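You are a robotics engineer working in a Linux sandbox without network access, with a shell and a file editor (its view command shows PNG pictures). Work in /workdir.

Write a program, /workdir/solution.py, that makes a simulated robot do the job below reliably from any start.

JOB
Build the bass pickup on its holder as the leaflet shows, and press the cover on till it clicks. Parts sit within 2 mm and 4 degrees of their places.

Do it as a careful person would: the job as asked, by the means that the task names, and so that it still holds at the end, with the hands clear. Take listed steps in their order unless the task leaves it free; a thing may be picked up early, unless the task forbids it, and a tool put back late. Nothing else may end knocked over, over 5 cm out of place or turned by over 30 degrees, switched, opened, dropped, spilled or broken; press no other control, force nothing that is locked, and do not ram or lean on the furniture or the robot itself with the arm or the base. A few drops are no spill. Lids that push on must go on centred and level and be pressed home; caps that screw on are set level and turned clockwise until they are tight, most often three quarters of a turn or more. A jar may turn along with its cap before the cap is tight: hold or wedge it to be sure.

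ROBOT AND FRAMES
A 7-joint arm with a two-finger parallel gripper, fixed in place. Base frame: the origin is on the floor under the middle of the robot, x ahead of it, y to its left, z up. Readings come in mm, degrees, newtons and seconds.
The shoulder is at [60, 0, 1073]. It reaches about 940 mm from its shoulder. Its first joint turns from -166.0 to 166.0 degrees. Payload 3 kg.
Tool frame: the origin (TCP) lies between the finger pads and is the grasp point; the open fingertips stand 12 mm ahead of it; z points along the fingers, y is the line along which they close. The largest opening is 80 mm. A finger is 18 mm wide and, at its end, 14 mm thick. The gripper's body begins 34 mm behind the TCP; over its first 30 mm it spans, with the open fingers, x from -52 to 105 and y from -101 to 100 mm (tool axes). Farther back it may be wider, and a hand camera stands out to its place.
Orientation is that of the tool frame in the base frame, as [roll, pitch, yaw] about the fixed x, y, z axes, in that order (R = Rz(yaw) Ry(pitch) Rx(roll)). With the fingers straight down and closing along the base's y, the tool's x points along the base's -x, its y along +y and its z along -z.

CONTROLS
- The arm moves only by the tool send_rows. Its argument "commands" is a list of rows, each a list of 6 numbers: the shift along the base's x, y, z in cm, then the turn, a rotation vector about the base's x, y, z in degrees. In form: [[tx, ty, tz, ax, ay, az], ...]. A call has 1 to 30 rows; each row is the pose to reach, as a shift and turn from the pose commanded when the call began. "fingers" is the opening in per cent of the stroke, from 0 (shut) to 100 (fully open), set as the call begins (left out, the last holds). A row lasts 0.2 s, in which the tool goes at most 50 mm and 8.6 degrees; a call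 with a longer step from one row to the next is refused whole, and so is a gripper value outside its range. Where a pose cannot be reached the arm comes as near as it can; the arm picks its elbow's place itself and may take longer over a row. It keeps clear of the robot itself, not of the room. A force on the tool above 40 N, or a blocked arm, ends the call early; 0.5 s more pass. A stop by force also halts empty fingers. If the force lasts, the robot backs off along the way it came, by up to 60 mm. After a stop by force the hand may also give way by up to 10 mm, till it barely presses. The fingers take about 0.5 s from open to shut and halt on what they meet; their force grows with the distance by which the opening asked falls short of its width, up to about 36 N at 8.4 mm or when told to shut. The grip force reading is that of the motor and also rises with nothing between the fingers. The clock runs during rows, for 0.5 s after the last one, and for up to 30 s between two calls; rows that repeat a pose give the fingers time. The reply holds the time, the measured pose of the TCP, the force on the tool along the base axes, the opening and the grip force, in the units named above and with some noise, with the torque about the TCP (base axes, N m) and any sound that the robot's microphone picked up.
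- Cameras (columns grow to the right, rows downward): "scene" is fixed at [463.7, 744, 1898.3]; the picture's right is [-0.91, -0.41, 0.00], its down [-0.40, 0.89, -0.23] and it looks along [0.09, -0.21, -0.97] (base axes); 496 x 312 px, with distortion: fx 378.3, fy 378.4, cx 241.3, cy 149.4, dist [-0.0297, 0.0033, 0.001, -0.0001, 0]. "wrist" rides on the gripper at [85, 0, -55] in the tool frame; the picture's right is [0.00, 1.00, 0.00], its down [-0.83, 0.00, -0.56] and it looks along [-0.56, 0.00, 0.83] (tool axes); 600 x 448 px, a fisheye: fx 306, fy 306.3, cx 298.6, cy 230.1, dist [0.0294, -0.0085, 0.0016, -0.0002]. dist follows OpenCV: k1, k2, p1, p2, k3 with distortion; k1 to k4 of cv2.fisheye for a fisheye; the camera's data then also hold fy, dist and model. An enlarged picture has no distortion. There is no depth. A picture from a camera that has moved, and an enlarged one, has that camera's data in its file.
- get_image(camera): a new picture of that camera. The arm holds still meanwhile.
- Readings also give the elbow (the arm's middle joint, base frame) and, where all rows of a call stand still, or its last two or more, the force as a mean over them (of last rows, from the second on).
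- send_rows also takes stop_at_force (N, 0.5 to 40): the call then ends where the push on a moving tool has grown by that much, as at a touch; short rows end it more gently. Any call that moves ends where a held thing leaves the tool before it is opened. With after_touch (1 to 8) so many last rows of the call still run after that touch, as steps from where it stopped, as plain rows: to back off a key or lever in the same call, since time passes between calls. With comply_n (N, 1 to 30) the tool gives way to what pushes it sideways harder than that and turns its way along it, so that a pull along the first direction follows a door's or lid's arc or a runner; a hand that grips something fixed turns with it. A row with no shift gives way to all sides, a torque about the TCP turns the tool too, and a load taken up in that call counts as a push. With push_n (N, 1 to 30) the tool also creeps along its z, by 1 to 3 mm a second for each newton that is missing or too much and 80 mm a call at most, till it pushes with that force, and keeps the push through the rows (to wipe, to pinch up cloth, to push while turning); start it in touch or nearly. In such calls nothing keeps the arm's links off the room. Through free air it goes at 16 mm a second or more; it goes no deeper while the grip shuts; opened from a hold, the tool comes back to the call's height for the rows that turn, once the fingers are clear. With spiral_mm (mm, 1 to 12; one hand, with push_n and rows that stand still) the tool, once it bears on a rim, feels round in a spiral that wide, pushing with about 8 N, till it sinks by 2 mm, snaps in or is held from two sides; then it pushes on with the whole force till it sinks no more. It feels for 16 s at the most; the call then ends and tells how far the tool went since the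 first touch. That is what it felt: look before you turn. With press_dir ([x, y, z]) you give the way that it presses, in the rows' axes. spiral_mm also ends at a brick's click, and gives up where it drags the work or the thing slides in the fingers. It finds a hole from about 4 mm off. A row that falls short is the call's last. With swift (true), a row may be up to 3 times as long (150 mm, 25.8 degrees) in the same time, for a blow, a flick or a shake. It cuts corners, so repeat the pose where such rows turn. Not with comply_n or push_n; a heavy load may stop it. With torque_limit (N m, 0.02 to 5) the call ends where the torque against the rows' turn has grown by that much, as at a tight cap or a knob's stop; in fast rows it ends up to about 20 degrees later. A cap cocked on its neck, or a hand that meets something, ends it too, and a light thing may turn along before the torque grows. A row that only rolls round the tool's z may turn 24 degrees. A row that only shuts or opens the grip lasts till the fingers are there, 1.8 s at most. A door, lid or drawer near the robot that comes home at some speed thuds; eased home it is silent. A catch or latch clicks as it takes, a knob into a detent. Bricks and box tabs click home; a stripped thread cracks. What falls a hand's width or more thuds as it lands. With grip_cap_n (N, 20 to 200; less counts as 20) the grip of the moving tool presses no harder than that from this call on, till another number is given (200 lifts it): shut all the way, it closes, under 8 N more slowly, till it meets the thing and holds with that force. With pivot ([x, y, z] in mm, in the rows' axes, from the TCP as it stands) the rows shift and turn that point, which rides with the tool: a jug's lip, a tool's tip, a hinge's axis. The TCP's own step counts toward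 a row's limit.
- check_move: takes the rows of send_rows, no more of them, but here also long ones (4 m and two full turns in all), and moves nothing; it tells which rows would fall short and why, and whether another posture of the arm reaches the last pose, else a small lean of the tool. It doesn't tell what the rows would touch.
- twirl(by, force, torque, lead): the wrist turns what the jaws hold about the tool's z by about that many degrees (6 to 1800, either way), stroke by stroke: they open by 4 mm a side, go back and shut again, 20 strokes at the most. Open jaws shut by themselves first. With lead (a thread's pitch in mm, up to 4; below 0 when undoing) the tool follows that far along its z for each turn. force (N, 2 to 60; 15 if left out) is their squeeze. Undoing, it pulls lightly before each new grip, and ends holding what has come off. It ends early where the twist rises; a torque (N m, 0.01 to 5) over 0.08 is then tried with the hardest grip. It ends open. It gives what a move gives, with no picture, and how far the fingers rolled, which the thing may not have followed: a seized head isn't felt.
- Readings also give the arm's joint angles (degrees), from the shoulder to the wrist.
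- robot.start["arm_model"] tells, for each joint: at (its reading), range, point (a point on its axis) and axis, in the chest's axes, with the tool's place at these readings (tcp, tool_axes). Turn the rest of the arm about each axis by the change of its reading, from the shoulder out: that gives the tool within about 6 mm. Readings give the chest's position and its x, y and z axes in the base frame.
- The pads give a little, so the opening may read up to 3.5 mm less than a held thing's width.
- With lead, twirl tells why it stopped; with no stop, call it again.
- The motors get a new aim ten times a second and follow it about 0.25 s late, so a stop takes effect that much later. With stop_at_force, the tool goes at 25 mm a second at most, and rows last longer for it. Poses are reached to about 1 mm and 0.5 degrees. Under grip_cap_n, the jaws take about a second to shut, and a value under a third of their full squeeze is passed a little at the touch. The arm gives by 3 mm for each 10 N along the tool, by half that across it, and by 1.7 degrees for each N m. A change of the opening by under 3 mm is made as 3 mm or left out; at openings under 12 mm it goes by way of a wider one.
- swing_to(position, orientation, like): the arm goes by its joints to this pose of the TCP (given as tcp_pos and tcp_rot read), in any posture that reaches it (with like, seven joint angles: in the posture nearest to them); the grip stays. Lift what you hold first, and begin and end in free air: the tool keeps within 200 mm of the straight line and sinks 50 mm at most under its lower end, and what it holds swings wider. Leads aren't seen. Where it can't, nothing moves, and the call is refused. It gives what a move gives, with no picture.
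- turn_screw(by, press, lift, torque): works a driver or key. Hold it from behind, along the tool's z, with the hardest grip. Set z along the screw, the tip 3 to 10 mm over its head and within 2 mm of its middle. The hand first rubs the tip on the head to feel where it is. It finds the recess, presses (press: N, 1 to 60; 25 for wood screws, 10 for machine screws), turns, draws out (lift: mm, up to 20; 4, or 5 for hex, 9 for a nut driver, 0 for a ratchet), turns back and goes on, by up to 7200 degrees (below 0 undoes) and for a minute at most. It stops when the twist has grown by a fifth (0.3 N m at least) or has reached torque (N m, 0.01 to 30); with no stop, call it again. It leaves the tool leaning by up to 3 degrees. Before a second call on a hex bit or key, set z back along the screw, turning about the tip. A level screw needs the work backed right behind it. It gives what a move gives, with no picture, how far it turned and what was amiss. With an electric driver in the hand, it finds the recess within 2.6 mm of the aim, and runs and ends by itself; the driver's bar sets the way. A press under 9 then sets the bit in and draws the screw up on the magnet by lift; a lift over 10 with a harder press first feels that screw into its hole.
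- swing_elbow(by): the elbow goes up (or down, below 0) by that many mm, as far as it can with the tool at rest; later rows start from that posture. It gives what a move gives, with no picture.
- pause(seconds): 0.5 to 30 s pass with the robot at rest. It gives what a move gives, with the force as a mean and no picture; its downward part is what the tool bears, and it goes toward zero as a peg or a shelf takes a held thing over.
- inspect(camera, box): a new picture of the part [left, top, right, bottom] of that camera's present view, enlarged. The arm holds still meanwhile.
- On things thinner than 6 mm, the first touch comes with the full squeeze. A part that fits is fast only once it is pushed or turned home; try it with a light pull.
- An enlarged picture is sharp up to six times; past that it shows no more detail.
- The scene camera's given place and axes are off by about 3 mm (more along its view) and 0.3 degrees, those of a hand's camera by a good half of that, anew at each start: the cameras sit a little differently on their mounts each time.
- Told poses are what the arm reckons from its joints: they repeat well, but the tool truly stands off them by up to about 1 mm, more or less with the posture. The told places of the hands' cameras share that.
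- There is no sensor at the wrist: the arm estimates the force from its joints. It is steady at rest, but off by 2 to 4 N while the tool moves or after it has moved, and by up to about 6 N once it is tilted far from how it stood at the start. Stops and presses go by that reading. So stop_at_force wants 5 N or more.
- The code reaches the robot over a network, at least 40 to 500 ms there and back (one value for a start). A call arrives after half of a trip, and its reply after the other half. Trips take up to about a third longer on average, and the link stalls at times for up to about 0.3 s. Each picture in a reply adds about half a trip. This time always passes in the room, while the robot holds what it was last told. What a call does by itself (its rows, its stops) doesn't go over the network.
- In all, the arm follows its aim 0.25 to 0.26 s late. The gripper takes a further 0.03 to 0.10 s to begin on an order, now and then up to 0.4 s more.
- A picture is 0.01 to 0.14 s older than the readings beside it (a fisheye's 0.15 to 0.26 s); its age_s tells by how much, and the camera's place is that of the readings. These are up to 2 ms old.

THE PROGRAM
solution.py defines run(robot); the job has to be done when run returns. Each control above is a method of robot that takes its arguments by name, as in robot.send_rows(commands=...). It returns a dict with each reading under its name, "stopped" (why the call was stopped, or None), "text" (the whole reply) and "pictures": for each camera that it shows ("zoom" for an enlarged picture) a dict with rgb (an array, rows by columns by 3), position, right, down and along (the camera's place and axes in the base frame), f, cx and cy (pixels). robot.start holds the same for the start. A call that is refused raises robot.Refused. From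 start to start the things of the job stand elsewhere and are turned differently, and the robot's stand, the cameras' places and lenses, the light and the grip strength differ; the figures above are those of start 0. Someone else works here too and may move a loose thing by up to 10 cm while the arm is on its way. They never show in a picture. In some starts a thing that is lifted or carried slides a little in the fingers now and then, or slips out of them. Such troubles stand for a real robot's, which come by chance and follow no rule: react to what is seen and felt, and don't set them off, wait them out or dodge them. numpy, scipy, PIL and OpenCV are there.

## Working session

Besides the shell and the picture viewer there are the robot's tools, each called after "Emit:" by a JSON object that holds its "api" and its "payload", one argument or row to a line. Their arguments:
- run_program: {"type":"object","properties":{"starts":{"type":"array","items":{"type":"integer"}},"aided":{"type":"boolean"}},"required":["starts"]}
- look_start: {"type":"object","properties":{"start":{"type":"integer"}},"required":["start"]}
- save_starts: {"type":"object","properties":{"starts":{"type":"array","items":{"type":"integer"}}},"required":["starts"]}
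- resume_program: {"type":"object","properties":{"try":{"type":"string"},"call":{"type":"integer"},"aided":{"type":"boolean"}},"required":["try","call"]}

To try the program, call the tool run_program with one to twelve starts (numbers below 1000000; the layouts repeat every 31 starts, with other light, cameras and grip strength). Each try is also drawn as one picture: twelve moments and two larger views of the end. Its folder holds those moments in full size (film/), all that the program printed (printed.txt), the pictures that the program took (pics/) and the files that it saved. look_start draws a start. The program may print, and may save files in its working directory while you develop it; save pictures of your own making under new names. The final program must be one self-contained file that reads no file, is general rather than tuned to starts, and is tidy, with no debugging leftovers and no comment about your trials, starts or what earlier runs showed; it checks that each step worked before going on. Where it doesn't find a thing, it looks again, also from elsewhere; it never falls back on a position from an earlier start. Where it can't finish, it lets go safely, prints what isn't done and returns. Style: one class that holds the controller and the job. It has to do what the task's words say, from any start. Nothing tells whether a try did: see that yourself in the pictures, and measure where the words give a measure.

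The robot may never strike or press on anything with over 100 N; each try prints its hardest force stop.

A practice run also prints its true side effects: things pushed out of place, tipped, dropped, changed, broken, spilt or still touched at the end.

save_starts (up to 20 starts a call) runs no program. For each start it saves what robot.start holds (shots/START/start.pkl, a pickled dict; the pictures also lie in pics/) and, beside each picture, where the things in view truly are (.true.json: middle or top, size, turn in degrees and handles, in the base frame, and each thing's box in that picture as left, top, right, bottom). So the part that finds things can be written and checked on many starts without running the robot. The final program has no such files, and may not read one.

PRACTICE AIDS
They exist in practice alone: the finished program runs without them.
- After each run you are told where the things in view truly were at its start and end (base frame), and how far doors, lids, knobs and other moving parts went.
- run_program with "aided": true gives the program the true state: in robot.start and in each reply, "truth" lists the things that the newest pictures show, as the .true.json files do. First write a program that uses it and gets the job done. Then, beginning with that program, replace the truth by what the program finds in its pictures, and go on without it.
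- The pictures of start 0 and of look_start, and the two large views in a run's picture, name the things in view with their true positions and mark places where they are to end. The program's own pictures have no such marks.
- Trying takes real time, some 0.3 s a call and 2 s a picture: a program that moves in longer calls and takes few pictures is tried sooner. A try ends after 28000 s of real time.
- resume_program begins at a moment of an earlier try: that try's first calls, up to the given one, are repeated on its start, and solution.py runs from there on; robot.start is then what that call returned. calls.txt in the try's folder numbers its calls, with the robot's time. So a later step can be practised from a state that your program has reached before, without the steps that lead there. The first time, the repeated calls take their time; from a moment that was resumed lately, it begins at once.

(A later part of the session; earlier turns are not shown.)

```bash
cd /workdir; ls; ls tmp src; wc -l src/*.py; cat src/a_geometry.py src/b_shapes.py
```

```text
pics
runs
shots
solution.py
src
start0
tmp
src:
a_geometry.py
b_shapes.py
c_vision.py
d_arm.py
e_parts.py
f_job.py

tmp:
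__pycache__
a.png
b.png
ba.pkl
ba.py
c.png
cand.pkl
d.png
data.py
dev.py
ed.py
fing.py
fing2.py
fix.pkl
kin.py
leaf.py
leaf2.py
loose0.pkl
loose1.pkl
loose10.pkl
loose11.pkl
loose12.pkl
loose14.pkl
loose15.pkl
loose16.pkl
loose17.pkl
loose18.pkl
loose19.pkl
loose2.pkl
loose20.pkl
loose21.pkl
loose22.pkl
loose23.pkl
loose24.pkl
loose25.pkl
loose26.pkl
loose27.pkl
loose28.pkl
loose29.pkl
loose3.pkl
loose30.pkl
loose4.pkl
loose5.pkl
loose6.pkl
loose7.pkl
loose8.pkl
loose9.pkl
m1.py
m_scene0.png
m_scene1.png
m_scene2.png
m_scene3.png
m_wrist0.png
m_wrist1.png
mk.py
mont.py
ortho.py
ov.py
poles.pkl
show.py
solution_wrap.py
src_ctx3
src_ctx4
src_ctx5
st1.py
st2.py
sv.py
sv2.py
sv3.py
sv4.py
t1.py
t2.py
t3.py
t4.py
t5.py
t6.py
t7.py
t8.py
t9.py
t_far.py
t_fit.py
t_fix.py
t_off.py
t_parts.py
t_parts2.py
t_plan.py
truths.py
vis.py
wrap.py
   68 src/a_geometry.py
  165 src/b_shapes.py
  224 src/c_vision.py
  124 src/d_arm.py
  244 src/e_parts.py
  705 src/f_job.py
 1530 total
"""Builds a bass pickup on its holder: baseplate, magnet, coil, four pole pieces, cover.

Units are mm, degrees and newtons. A pose is a 4 x 4 matrix in the robot's base frame.
"""
import re
from contextlib import suppress
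from functools import cache
from heapq import heappop, heappush
from itertools import chain, cycle, islice, product
from types import SimpleNamespace as Record

import cv2
import numpy as np
from numpy.linalg import inv, norm
from scipy.spatial.transform import Rotation

BENCH = 900.0
AHEAD, LEFT, UP = np.eye(3)
SIDES = (1, -1)


# ---------------------------------------------------------------- geometry

def unit(v):
    return v / np.maximum(norm(v, axis=-1, keepdims=True), 1e-12)


def pose(place=(0, 0, 0), turn=(0, 0, 0)):
    """The pose with this place and this rotation vector."""
    T = np.eye(4)
    T[:3, :3] = Rotation.from_rotvec(turn, degrees=True).as_matrix()
    T[:3, 3] = place
    return T


def apply(T, points):
    return points @ T[:3, :3].T + T[:3, 3]


def nudged(T, step):
    """T shifted by step[:3] and turned about its own origin by step[3:], in base axes."""
    moved = pose(turn=step[3:]) @ T
    moved[:3, 3] = T[:3, 3] + step[:3]
    return moved


def step_between(A, B):
    """The step with which nudged(A, step) is B."""
    turn = Rotation.from_matrix(B[:3, :3] @ A[:3, :3].T).as_rotvec(degrees=True)
    return np.r_[B[:3, 3] - A[:3, 3], turn]


def raised(T, height):
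    return pose(UP * height) @ T


def tilt(T):
    return np.degrees(np.arccos(np.clip(T[2, 2], -1, 1)))


def heading(v):
    return np.degrees(np.arctan2(v[1], v[0]))


def levelled(T):
    return pose(T[:3, 3], UP * heading(T[:3, 0]))


# ---------------------------------------------------------------- shapes
# An edge is a row of sample points: place, direction, and the normals of its two faces.
# A shape has its origin in the middle of its underside and its length along x.

def line(a, b, normal, other_normal, step=2.0):
    a, b = np.array(a, float), np.array(b, float)
    count = max(2, round(norm(b - a) / step))
    places = a + (np.arange(count)[:, None] + 0.5) / count * (b - a)
    return np.c_[places, np.tile(np.r_[unit(b - a), normal, other_normal], (count, 1))]


def arc(centre, radius, up=1, out=1, span=(0, 360), step=1.5):
    first, last = np.radians(span)
    count = max(2, round((last - first) * radius / step))
    angles = first + (last - first) * (np.arange(count) + 0.5) / count
    spokes = np.c_[np.cos(angles), np.sin(angles), 0 * angles]
    return np.c_[centre + radius * spokes, np.cross(UP, spokes),
                 np.tile(UP * up, (count, 1)), spokes * out]


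def rim(centre, hx, hy, radius=0.4, up=1, step=2.0):
    """The edge round a level rectangle with rounded corners."""
    x, y, edges = hx - radius, hy - radius, []
    for s in SIDES:
        if x > 1:
            edges.append(line((-x, s * hy, 0), (x, s * hy, 0), UP * up, LEFT * s, step))
        if y > 1:
            edges.append(line((s * hx, -y, 0), (s * hx, y, 0), UP * up, AHEAD * s, step))
    if radius > 2:
        for k, corner in enumerate([(x, y, 0), (-x, y, 0), (-x, -y, 0), (x, -y, 0)]):
            edges.append(arc(corner, radius, up, span=(90 * k, 90 * k + 90), step=step))
    return np.vstack(edges) + np.r_[centre, np.zeros(9)]


def block(x, y, hx, hy, bottom, top):
    return x, y, (bottom + top) / 2, hx, hy, (top - bottom) / 2


def shape(name, edges, blocks, rods=(), **more):
    """Edges show in pictures, blocks fill the solid, rods (x, y, bottom, top, radius) are round."""
    edges, blocks = np.vstack(edges), np.array(blocks, float).reshape(-1, 6)
    return Record(name=name, edges=edges, middles=blocks[:, :3], halves=blocks[:, 3:], rods=rods,
                  size=abs(edges[:, :3]).max(0), **more)


def middle(form, T):
    return apply(T, UP * form.size[2] / 2)


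def plate_shape():
    edges, blocks = [], [block(0, 0, 44.5, 16.5, 0, 2), block(0, 0, 56.5, 5, 0, 2)]
    for z, up in ((2, 1), (0, -1)):
        body, ears = rim((0, 0, z), 46.4, 16.5, 6.5, up), rim((0, 0, z), 58, 6.5, 5.4, up)
        edges += [body[abs(body[:, 1]) > 7.3], ears[abs(ears[:, 0]) > 47.4]]
    for s in SIDES:
        edges += [arc((s * 52, 0, 2), 2.15, out=-1, step=0.8), arc((s * 39, 0, 16.2), 0.67, step=0.8)]
        blocks.append(block(s * 39, 0, 1.2, 1.2, 2, 15.5))
        for x, y, hx, hy in ((33.35, 0, 0.75, 4), (21.8, 7.7, 5, 0.75), (21.8, -7.7, 5, 0.75)):
            edges.append(rim((s * x, y, 6.1), hx, hy, step=1.2))
            blocks.append(block(s * x, y, hx, hy, 2, 5.8))
    return shape("baseplate", edges, blocks, [(s * 39, 0, 2, 13, 1.5) for s in SIDES])


def magnet_shape():
    edges = [rim((0, 0, 6), 32, 6.25), rim((0, 0, 0), 32, 6.25, up=-1)]
    edges += [line((32 * s, -6, z), (32 * s, 6, z), UP * up, AHEAD * s, 1) for s in SIDES for z, up in ((6, 1), (0, -1))]
    edges += [line((32 * s, 6.25 * t, 0), (32 * s, 6.25 * t, 6), AHEAD * s, LEFT * t, 1.5)
              for s, t in product(SIDES, SIDES)]
    return shape("magnet", edges, [block(0, 0, 32, 6.25, 0, 6)])


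def coil_shape():
    edges = [rim((0, 0, z), 43, 12.5, 9.4, up) for z, up in ((13.5, 1), (12.6, -1), (0, -1))]
    edges += [arc((x, 0, 13.5), 5.05, out=-1) for x in POLE_PLACES]
    edges += [arc((s * 39, 0, 13.5), 1.97, out=-1, step=1) for s in SIDES]
    blocks = [block(0, 0, hx, hy, 0, 13.8) for hx, hy in ((34, 12.5), (40, 9.5), (43, 4))]
    return shape("coil", edges, blocks)


def pole_shape():
    edges = []
    for up, end in ((1, 19.05), (-1, 0)):
        face, waist = arc((0, 0, end), 4.05, up, step=0.8), arc((0, 0, end - up * 1.1), 4.74, up, step=0.9)
        face[:, 9:] = 0.85 * face[:, 9:] + 0.53 * face[:, 6:9]
        waist[:, 6:9] = 0.85 * waist[:, 9:] + 0.53 * waist[:, 6:9]
        edges += [face, waist]
    blocks = [block(0, 0, hx, hy, 0, 19.05) for hx, hy in ((3.7, 2), (2, 3.7))]
    return shape("pole piece", edges, blocks, [(0, 0, 1.1, 18, 4.74)])


def cover_shape():
    edges = [rim((0, 0, 23.4), 45.4, 14.8, 5.95), rim((0, 0, 22.8), 46, 15.4, 6.55),
             rim((0, 0, 0), 46, 15.4, 6.55, up=-1)]
    edges += [arc((x, 0, 23.4), 5.2, out=-1) for x in POLE_PLACES]
    return shape("cover", edges, [block(0, 0, 41, 15.4, 0, 22.8), block(0, 0, 46, 10.5, 0, 22.8)])


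def holder_shape():
    edges = [rim((0, 0, 21.3), 70, 36, 1.5, step=3), rim((0, 0, 0), 70, 36, 1.5, up=-1, step=3)]
    blocks = [block(0, 0, 70, 36, -20, 21.3)]
    for s, tab in zip(SIDES, CLAMP_TABS):
        edges += [tab[abs(tab[:, 1]) > 37], arc((s * 52, 0, 29.7), 0.58, step=0.4)]
        blocks += [block(0, s * 47, 11.2, 11.2, -20, 3), block(0, s * 47, 3.5, 3.5, -20, 6),
                   block(s * 52, 0, 1.2, 1.2, 21, 29)]
    return shape("holder", edges, blocks, [(s * 52, 0, 22.5, 26, 1.6) for s in SIDES])


def board_shape():
    slabs = [(0, 45, 105, 9), (67, 36, 32, 17), (-5.5, 40, 5, 17), (-65.5, 40, 5, 17)]
    edges = [rim((0, y, top), hx, hy, step=3) for y, hx, hy, top in slabs]
    return shape("parts board", edges, [block(0, y, hx, hy, -20, top) for y, hx, hy, top in slabs])


def leaflet_shape():
    """A leaning sheet in its own plane, y up its face: border, grid and the darkest drawings."""
    edges = [rim((0, 155, 0), 210, 152, step=12), rim((151, 68.5, 0), 45, 23.5, step=6)]
    edges += [line((-202, y, 0), (202, y, 0), UP, UP, 16) for y in (143, 276)]
    edges += [line((x, 10, 0), (x, 276, 0), UP, UP, 16) for x in (-101, 0, 101)]
    for centre in ((-151.5, 208, 0), (50.5, 74, 0)):
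        corners = np.add(centre, [(-45, 2, 0), (-21, 26, 0), (45, -1, 0), (21, -26, 0)])
        edges += [line(a, b, UP, UP, 6) for a, b in zip(corners, np.roll(corners, 1, 0))]
    return shape("leaflet", edges, [block(0, 155, 211, 153, -8, 0), block(0, 100, 200, 100, -170, 0)])


def solid(name, blocks, step):
    """A shape made of blocks alone."""
    edges = []
    for row in blocks:
        centre, half = np.array(row[:3]), np.array(row[3:])
        for axis, s, t in product(range(3), SIDES, SIDES):
            ends = centre + half * np.roll([(-1, s, t), (1, s, t)], axis, 1)
            edges += [line(*ends, UP, UP, step), np.c_[ends, np.zeros((2, 9))]]
    return shape(name, edges, blocks)


@cache
def fingers_shape(opening, stroke=0):
    """Both fingers in the tool's frame, with the room they sweep in closing by stroke."""
    steps = ((8.8, -stroke / 2, 14.3, -6, 12), (10, 9, 20, -15, -6), (11, 11, 26, -37, -15))
    return solid("fingers", [block(0, s * (opening + inner + outer) / 2, hx, (outer - inner) / 2, back, front)
                             for s in SIDES for hx, inner, outer, back, front in steps], 4)


def pads_shape(opening):
    """The edges of the finger pads that the wrist camera sees."""
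    ends = [((8.8, 9.27, -4.5), (8.8, 9.27, 7)), ((7, 8.25, -5.67), (-7, 8.25, -5.67)),
            ((6.56, 1, 11.2), (6.76, 9, 11.2)), ((-8.7, 0.7, -5.67), (-8.7, 7.5, -5.67)),
            ((8.8, 0.7, -5.67), (8.8, 9, -5.67)), ((8.8, -0.15, -5), (8.8, -0.15, 0)),
            ((-8.7, -0.15, -5), (-8.7, -0.15, 0))]
    edges = [line(*(np.array(pair) + LEFT * opening / 2) * (1, s, 1), AHEAD, AHEAD, 0.6)
             for pair in ends for s in SIDES]
    return shape("pads", edges, [block(0, 0, 0, 0, 0, 0)])


POLE_PLACES = (-28.5, -9.5, 9.5, 28.5)
CLAMP_TABS = [rim((0, s * 47, 3), 11.2, 11.2) for s in SIDES]
PLATE, MAGNET, COIL, POLE, COVER = plate_shape(), magnet_shape(), coil_shape(), pole_shape(), cover_shape()
HOLDER, BOARD, LEAFLET = holder_shape(), board_shape(), leaflet_shape()
PALM = solid("palm", [block(0, 0, 21, 101, -46, -35), block(0, 0, 31, 103, -105, -46),
                      block(-27, 0, 27, 15, -85, -43)], 12)
CAMERA = solid("camera", [block(83, 0, 15, 14, -80, -51), block(103, 0, 5, 14, -80, -60),
                          block(55, 0, 30, 8, -100, -72)], 12)
LEAN = pose(turn=(60, 0, 0))
```

```bash
cd /workdir; cat src/d_arm.py
```

```text
# ---------------------------------------------------------------- room and arm

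ARM_SPARE = 8
STRAIGHTEST_ELBOW = 40
LIMIT_MARGIN = np.array([6, 6, 6, 6, 8, 6, 14])
SWIVELS = np.array([0, -20, 20, -40, 40, -55, 55, -68, 68, -78, 78, -87, 87])
DOWN = pose(turn=(180, 0, 0))


def thing(form, T, **more):
    return Record(shape=form, T=T, **more)


def points_of(body):
    return apply(body.T, body.shape.edges[:, :3])


def distance(points, body):
    """Signed distance of each point from the body's blocks."""
    beyond = abs(apply(inv(body.T), points)[..., None, :] - body.shape.middles) - body.shape.halves
    return (norm(np.maximum(beyond, 0), axis=-1) + np.minimum(beyond.max(-1), 0)).min(-1)


def gap(body, others, enough=12.0):
    """The least distance of the body from the others, told up to enough."""
    least = enough
    for other in others:
        if norm(body.T[:3, 3] - other.T[:3, 3]) > norm(body.shape.size) + norm(other.shape.size) + enough:
            continue
        for a, b in ((body, other), (other, body)):
            points = points_of(a)
            near = (abs(apply(inv(b.T), points)) < b.shape.size + enough).all(1)
            if near.any():
                least = min(least, distance(points[near], b).min())
    return least


def lowest(body):
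    return points_of(body)[:, 2].min()


def arm_model(start):
    """Joint axes, and balls (link, centre, radius) that enclose the arm, at the model's own posture."""
    told, chest = start["arm_model"], np.array(start["chest position"])
    points, axes = chest + told["point"], unit(np.array(told["axis"]))
    tool = pose(chest + told["tcp"])
    tool[:3, :3] = Rotation.from_matrix(np.transpose(told["tool_axes"])).as_matrix()
    shoulder, elbow, wrist, flange = points[[1, 3, 4, 6]]
    out = unit(flange - wrist - axes[6] * ((flange - wrist) @ axes[6]))
    balls = [(2, shoulder + axes[2] * d, 58) for d in (130, 175, 220)]
    balls += [(2, elbow + axes[3] * d, 55) for d in (-58, -20, 20, 58)]
    balls += [(2, (elbow + shoulder + axes[2] * 240) / 2 - axes[3] * 30, 55),
              (3, (elbow + wrist - axes[4] * 310) / 2 + axes[3] * 30, 55)]
    balls += [(4, wrist - axes[4] * back + axes[5] * aside, radius) for back, aside, radius in (
        (300, 0, 57), (260, 0, 56), (220, 10, 53), (185, 45, 43), (150, 70, 35), (115, 78, 35),
        (80, 82, 37), (45, 82, 42), (0, 80, 50), (0, 35, 52), (0, -5, 52))]
    balls += [(5, wrist + out * ahead + axes[6] * down, 47)
              for ahead, down in ((44, 0), (88, -35), (88, 5), (88, 45))]
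    balls += [(6, apply(tool, np.array([0, y, -128])), 46) for y in (-40, 0, 40)]
    links, centres, radii = map(np.array, zip(*balls))
    return Record(at=np.array(told["at"]), limits=np.array(told["range"]), points=points, axes=axes,
                  tool=tool, links=links, centres=np.c_[centres, np.ones(len(balls))], radii=radii + ARM_SPARE)


def link_frames(arm, postures):
    """For each posture, how each of the seven links has moved from the model's posture."""
    T, frames = np.eye(4), []
    for angles, point, axis in zip((np.atleast_2d(postures) - arm.at).T, arm.points, arm.axes):
        joint = np.tile(np.eye(4), (len(angles), 1, 1))
        joint[:, :3, :3] = Rotation.from_rotvec(np.outer(angles, axis), degrees=True).as_matrix()
        joint[:, :3, 3] = point - joint[:, :3, :3] @ point
        T = T @ joint
        frames.append(T)
    return np.stack(frames, 1)


def tool_poses(arm, postures):
    return link_frames(arm, postures)[:, 6] @ arm.tool


def arm_gap(arm, postures, bodies, enough=50):
    """For each posture, the arm's least distance from the bench and the bodies, told up to enough."""
    centres = np.einsum("nkij,kj->nki", link_frames(arm, postures)[:, arm.links, :3], arm.centres)
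    distances = centres[..., 2] - BENCH
    for body in bodies:
        near = norm(centres - body.T[:3, 3], axis=2) < norm(body.shape.size) + arm.radii + enough
        distances[near] = np.minimum(distances[near], distance(centres[near], body))
    return np.minimum((distances - arm.radii).min(1), enough)


def follow(arm, postures, goals, keep_swivel=False):
    """The postures in which the arm comes from the given ones to the tool poses, and which hold."""
    postures, goals = np.array(postures, float), np.asarray(goals)
    for _ in range(20):
        frames = link_frames(arm, postures)
        tools = frames[:, 6] @ arm.tool
        turns = Rotation.from_matrix(goals[:, :3, :3] @ tools[:, :3, :3].transpose(0, 2, 1)).as_rotvec()
        errors = np.c_[(goals - tools)[:, :3, 3] / 300, turns]
        if abs(errors).max() < 1e-4:
            break
        axes = np.einsum("nkij,kj->nki", frames[..., :3, :3], arm.axes)
        points = np.einsum("nkij,kj->nki", frames[..., :3, :3], arm.points) + frames[..., :3, 3]
        effects = np.concatenate([np.cross(axes, tools[:, None, :3, 3] - points) / 300, axes], 2)
        effects[:, 2] *= not keep_swivel
        damping = np.eye(6) * (1e-4 + 0.05 * (errors ** 2).sum(1))[:, None, None]
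        pulls = np.linalg.solve(effects.transpose(0, 2, 1) @ effects + damping, errors[..., None])
        steps = (effects @ pulls)[..., 0]
        postures += np.degrees(steps / np.maximum(1, 2 * abs(steps).max(1, keepdims=True)))
        postures[:, 3] = np.maximum(postures[:, 3], 30)
    if keep_swivel:
        centre = arm.limits[6].mean()
        postures[:, 6] = (postures[:, 6] - centre + 180) % 360 - 180 + centre
    free = (postures > arm.limits[:, 0] + LIMIT_MARGIN) & (postures < arm.limits[:, 1] - LIMIT_MARGIN)
    return postures, free.all(1) & (norm(errors, axis=1) < 1e-3) & (postures[:, 3] > STRAIGHTEST_ELBOW)


def postures_for(arm, goals, swivel):
    """Elbow-up postures for the tool poses with the third joint at swivel, and which of them hold."""
    postures = np.add([0, 30, 0, 85, 0, 70, 0], np.outer(swivel, [-0.45, 0, 1, 0, -0.3, 0, 0]))
    postures[:, 0] += heading((goals[:, :3, 3] - arm.points[0]).T)
    postures[:, 6] = heading((goals[:, :3, :1] * tool_poses(arm, postures)[:, :3, :2]).sum(1).T)
    return follow(arm, postures, goals, keep_swivel=True)
```

```bash
cd /workdir; cat src/e_parts.py
```

```text
# ---------------------------------------------------------------- parts: finding, gripping, seating

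def grip(width, offsets, tip, top, frame=np.eye(4), firm=True):
    """A way to hold a part: the pads close along frame's y, and overlap it from tip to top.

    A grip that is not firm serves only to bring the part to a better place.
    """
    return Record(width=width, offsets=offsets, tip=tip, top=top, frame=frame, firm=firm)


def spins(step, flip=False):
    turns = [pose(turn=UP * angle) for angle in range(0, 360, step)]
    return turns + [pose(UP * flip, AHEAD * 180) @ T for T in turns if flip]


QUARTER = pose(turn=UP * 90)
MAGNET_ON_EDGE = pose((0, 3, 6.25), AHEAD * 90)
POLE_LYING = pose((-9.5, 0, 4.76), LEFT * 90)

# base: what the part is set on; seats: its places there; entry: how far over its seat it first
# touches; drop: how far over its seat it is let go; alike: turns that leave it the same; pitch: the
# tool's best pitch; lean: how aslant it may be set down;
# searches: stance, grain, turn step and count of matches; sure: the score that a close look needs.
KINDS = {
    PLATE.name: Record(
        base=HOLDER, seats=[(0, 0, 22)], entry=8, drop=0, proud=0, alike=spins(180), pitch=10, lean=3,
        grips=[grip(16.9, (-21.8, 21.8), 2.6, 6.1)]
        + [grip(3, (0,), 7, 15, pose(AHEAD * 39) @ turn, firm=False) for turn in spins(45)],
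        searches=[(pose(UP * 10), 1.5, 4, 3)], sure=0.33),
    MAGNET.name: Record(
        base=PLATE, seats=[(0, 0, 2)], entry=4.5, drop=0, proud=0, alike=spins(180, 6), pitch=20, lean=55,
        grips=[grip(12.5, (0, -4, 4), 0.8, 6), grip(12.5, (-14, 14, -23, 23, -29, 29), 0.8, 6, firm=False),
               grip(64, (0, -4, 4), 0.8, 6, QUARTER, firm=False),
               grip(64, (0, -4, 4), 2, 12.5, inv(MAGNET_ON_EDGE) @ QUARTER, firm=False),
               grip(6, (0, -12, 12, -24, 24), 3, 12.5, inv(MAGNET_ON_EDGE), firm=False)],
        searches=[(pose(UP * 8), 1.2, 5, 20), (raised(MAGNET_ON_EDGE, 2), 1.2, 5, 20)], sure=0.45),
    COIL.name: Record(
        base=PLATE, seats=[(0, 0, 8)], entry=8.5, drop=0, proud=0, alike=spins(180, 13.8), pitch=20, lean=3,
        grips=[grip(25, (0, -12, 12, -24, 24), 0.8, 13.8)],
        searches=[(pose(), 1.2, 4, 4), (pose(UP * 30), 1.2, 4, 2)], sure=0.36),
    POLE.name: Record(
        base=COIL, seats=[(x, 0, 0) for x in POLE_PLACES], entry=14, drop=4, proud=0, alike=spins(15, 19.05),
        pitch=28, lean=12,
        grips=[grip(9.5, (0, -3, 3, 5, -5), 10.8, 18.4), grip(9.5, (0, -6, 6), 0.8, 6, inv(POLE_LYING), firm=False)],
        searches=[(pose(), 0.7, 180, 60), (POLE_LYING, 1, 12, 150)], sure=0.48),
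    COVER.name: Record(
        base=COIL, seats=[(0, 0, -6)], entry=20.5, drop=0, proud=4, alike=spins(180), pitch=10, lean=3,
        grips=[grip(30.8, (0, -12, 12, -24, 24), 9, 22.8)],
        searches=[(pose(), 1.2, 4, 4), (pose(UP * 35), 1.2, 4, 2)], sure=0.3),
}
PAD = np.array([(x, 0, z) for x in np.linspace(-8.8, 8.8, 12) for z in np.linspace(-6, 12, 12)])
PITCHES = (-32, -27, -20, -10, 0, 10, 20, 28, 36, 43, 48, 55)


def grasp_pose(way, offset, pitch):
    """The tool's pose in the part's frame."""
    lean = DOWN @ pose(turn=LEFT * pitch)
    pad = apply(lean, PAD)
    lift = way.tip - pad[:, 2].min()
    return way.frame @ pose((offset - pad[pad[:, 2] + lift < way.top, 0].mean(), 0, lift)) @ lean


def tip_pose(pitch):
    """The tool's pose that rests the fingertips on the origin."""
    return DOWN @ pose(turn=LEFT * pitch) @ pose((8.8 * (pitch > 0), 0, -12))


def hand(T, opening, stroke=0):
    return [thing(fingers_shape(round(opening * 2) / 2, stroke), T), thing(PALM, T), thing(CAMERA, T)]


def room_for(bodies, others):
    """The least distance of the bodies from the others and from the bench."""
    return min(min(gap(body, others), lowest(body) - BENCH) for body in bodies)


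def grounded(form, T, place=(0, 0, 0)):
    """T shifted so that the shape rests on the bench with its middle over the place."""
    return pose(UP * (BENCH - lowest(thing(form, T))) + (place - middle(form, T)) * (1, 1, 0)) @ T


def set_down_pose(form, pick):
    """How the grasp best sets the part on the bench: upright if it can, else as it lay. With a cost."""
    options = [(100, grounded(form, squared(pick.T)))]
    for pitch in range(-40, 65, 2):
        T = DOWN @ pose(turn=LEFT * pitch) @ inv(pick.grasp)
        if lean_of(T) < KINDS[form.name].lean:
            T = grounded(form, T)
            fall = max(0, 0.5 - room_for(hand(T @ pick.grasp, pick.way.width), []))
            if (flaw := lean_of(T) + 6 * fall) < KINDS[form.name].lean:
                options.append((flaw + 0.4 * max(0, pitch - 44), raised(T, fall)))
    return min(options, key=lambda option: option[0])


def lean_of(T):
    return min(tilt(T), 180 - tilt(T))


def spun(T, along):
    """A round part's pose, turned about its axis: lying, with its y level; standing, with its x along."""
    return T @ pose(turn=UP * heading((UP if lean_of(T) > 45 else along) @ T[:3, :3]))


def slid(T, eye, rise):
    """T moved along the line of sight from the eye, so that it comes higher by rise."""
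    ray = eye - T[:3, 3]
    return pose(ray * rise / ray[2]) @ T


def settled(part, others):
    """The lowest pose along the line of sight at which the part is clear of the others."""
    for height in (0, 3, 6, 9, 14, 17, 22, 24, 30, 38, 44):
        T = slid(part.T, part.eye, BENCH + height - lowest(part))
        if gap(thing(part.shape, T), others) > -1.6:
            return T
    return part.T


def candidates_for(form, view, known, decoys):
    """Matches of the shape in a bird view, the best first.

    A small part also has to differ in tone from what is round it, above all where it overlaps known things.
    """
    grey, dark = tones(view)
    bright = cv2.findContours(np.uint8(dark < 0.5), cv2.RETR_EXTERNAL, cv2.CHAIN_APPROX_SIMPLE)[0]
    bench = cv2.convexHull(max(bright, key=cv2.contourArea))
    tone = grey * dark if form is MAGNET else grey * (1 - dark)
    greys = [points_of(other) for other in known if other.shape.name in KINDS]
    greys += [apply(other.T, tab[:, :3]) for other in known if other.shape is HOLDER for tab in CLAMP_TABS]
    for points in greys if form is POLE else ():
        cv2.fillConvexPoly(tone, pixel_hull(view, points), 0)
    found = []
    for stance, grain, step, tries in KINDS[form.name].searches:
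        for T, score in propose(form, stance, view, grain, range(0, 180, step), tries):
            part, centre = thing(form, T, eye=view.T[:3, 3]), middle(form, T)
            part.score = score ** 2 * 0.65 ** sum(norm((place - centre)[:2]) < 13 for place in decoys)
            if form is MAGNET or form is POLE:
                part.score *= contrast(form, T, view, tone) + 0.2 + 0.2 * (gap(part, known) > 2)
            elif gap(part, [other for other in known if other.shape.name in KINDS]) < -2:
                part.score *= 0.6
            if cv2.pointPolygonTest(bench, project(view, centre), False) < 0:
                part.score *= 0.3
            if part.score > 0.025 and unhidden(view, centre[None])[0]:
                found.append(part)
    return sorted(found, key=lambda part: -part.score)


def find_parts(view, wanted, known, decoys):
    """The best matches in a bird view for the wanted shapes, each resting on the known things or the bench."""
    found = []
    for form in (PLATE, COVER, COIL, MAGNET, POLE):
        count = sum(one is form for one in wanted)
        for part in candidates_for(form, view, known + found, decoys) if count else ():
            twins = [other for other in known + found if other.shape is form]
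            apart = [norm((middle(form, part.T) - middle(other.shape, other.T))[:2]) for other in found + twins]
            if count and min(apart, default=99) > 9 and gap(part, twins) > -1:
                part.T = fit(form, part.T, [view], (2, 1.2), (3, 3, 0.5, 0.3, 0.3, 3))[0]
                found.append(part)
                count -= 1
    found.sort(key=lambda part: -part.shape.size[2] * (part.shape is not PLATE))
    for k, part in enumerate(found):
        part.T = settled(part, known + found[:k])
    return found


def bare_bench(view, parts):
    """A map of where a bird view shows nothing but the bench and the given parts."""
    clutter = np.uint8(np.maximum(*tones(view)) > 0.8)
    for part in parts:
        hull = pixel_hull(view, points_of(part))
        cv2.fillConvexPoly(clutter, hull, 0)
        cv2.polylines(clutter, [hull], True, 0, 24)
    clutter = cv2.morphologyEx(clutter, cv2.MORPH_OPEN, np.ones((7, 7)))
    return np.float32(1 - cv2.dilate(clutter, np.ones((25, 25))))


def best_fit(form, starts, views, spread, covers=(), frame=np.eye(4)):
    """Fits the shape from each start, then tries round the best for a fit on the wrong edges."""
    def attempt(T, expected, reaches):
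        T, score = fit(form, T, views, reaches, spread, covers, expected, frame)
        step = np.kron(np.eye(2), frame[:3, :3].T) @ step_between(expected, T) / spread
        return Record(T=T, score=score, merit=score - 0.004 * step @ step, expected=expected)

    best = max((attempt(T, T, (3, 2, 1.2, 0.8, 0.5)) for T in starts), key=lambda result: result.merit)
    ahead = unit((best.T - views[-1].T)[:3, 3] * (1, 1, 0))
    shifts = [pose(ahead * a + UP * b) for a, b in product(np.arange(-3, 4) * 1.3, np.arange(-2, 3) * 1.6)]
    return max((attempt(shift @ best.T, best.expected, (1.2, 0.8, 0.5)) for shift in shifts),
               key=lambda result: result.merit)


def fit_leaflet(T, view):
    return fit(LEAFLET, T, [view], (8, 6, 4, 3), (8, 8, 0.5, 0.1, 0.1, 2))


def likelier(plain, odd):
    """The plain fit, unless the odd one is clearly better."""
    return odd if odd.score > plain.score + 0.05 else plain


def squared(T):
    """T turned the least way so that one of its axes is upright."""
    axis = abs(T[2, :3]).argmax()
    turn = Rotation.align_vectors([UP], [T[:3, axis] * np.sign(T[2, axis])])[0]
    return nudged(T, np.r_[0, 0, 0, turn.as_rotvec(degrees=True)])


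def guesses(part, view):
    """The part's supposed pose, and the poses near it in which its shape matches the view."""
    form, centre = part.shape, middle(part.shape, part.T)
    bird, poses = bird_view([view], pose((*centre[:2], BENCH)), 110, 110, 0.5), [part.T]
    for stance, grain, step, _ in KINDS[form.name].searches:
        stance = raised(stance, lowest(part) - BENCH - lowest(thing(form, stance)))
        found = [T for T, _ in propose(form, stance, bird, grain, range(0, 180, step), 30)]
        poses += [T for T in found if norm((middle(form, T) - centre)[:2]) < 12 + form.size[0] / 2][:2]
    return poses


def fit_resting(part, views, covers=(), rough=False):
    """Fits a part that lies level or leans; rough also tries other stances, places and heights.

    The score is that of the view that agrees best.
    """
    form, starts = part.shape, [squared(part.T)]
    if rough:
        levels = [thing(form, squared(T)) for T in guesses(part, views[-1])]
        eyes = [part.eye] + [views[-1].T[:3, 3]] * len(levels)
        heights = np.r_[BENCH:max(BENCH + 26, lowest(part) + 8):4]
        starts += [slid(one.T, eye, height - lowest(one)) for one, eye in zip(levels, eyes) for height in heights]
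        starts += [pose((x, y, 0)) @ starts[0] for x, y in product(np.linspace(-7.5, 7.5, 7), repeat=2)]
    plain = best_fit(form, starts, views, (3, 3, 2.5, 0.3, 0.3, 5), covers)
    turns = [(0, 0, 0), (18, 0, 0), (-18, 0, 0), (0, 9, 0), (0, -9, 0)] @ levelled(part.T)[:3, :3].T
    leaning = [nudged(T, np.r_[0, 0, 0, turn]) for T in starts[1:8:2] + [plain.T] for turn in turns]
    result = likelier(plain, best_fit(form, [part.T] + leaning, views, (3, 3, 3, 6, 6, 5), covers))
    result.score = max(fit(form, result.T, [view], (1.2, 0.8, 0.5), np.full(6, 0.6), covers)[1] for view in views)
    return result


def fit_held(part, tool, view):
    """Fits a part between the pads, where it was last known to be or where it may have slid."""
    T, frame, play = tool @ part.in_hand, pose(turn=UP * (heading(tool[:3, 1]) - 90)), part.shape.size[0] / 16
    slipped = [nudged(T, np.r_[frame[:3, 0] * along - UP * down, tool[:3, 1] * turn])
               for along, down, turn in product((0, -play, play), (0, 4), (0, -7, 7))]
    return likelier(best_fit(part.shape, [T], [view], (0.7, 0.5, 0.7, 0.4, 0.6, 0.4), frame=frame),
                    best_fit(part.shape, slipped, [view], (0.5 + play, 0.5, 3, 0.6, 4, 0.6), frame=frame))
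```

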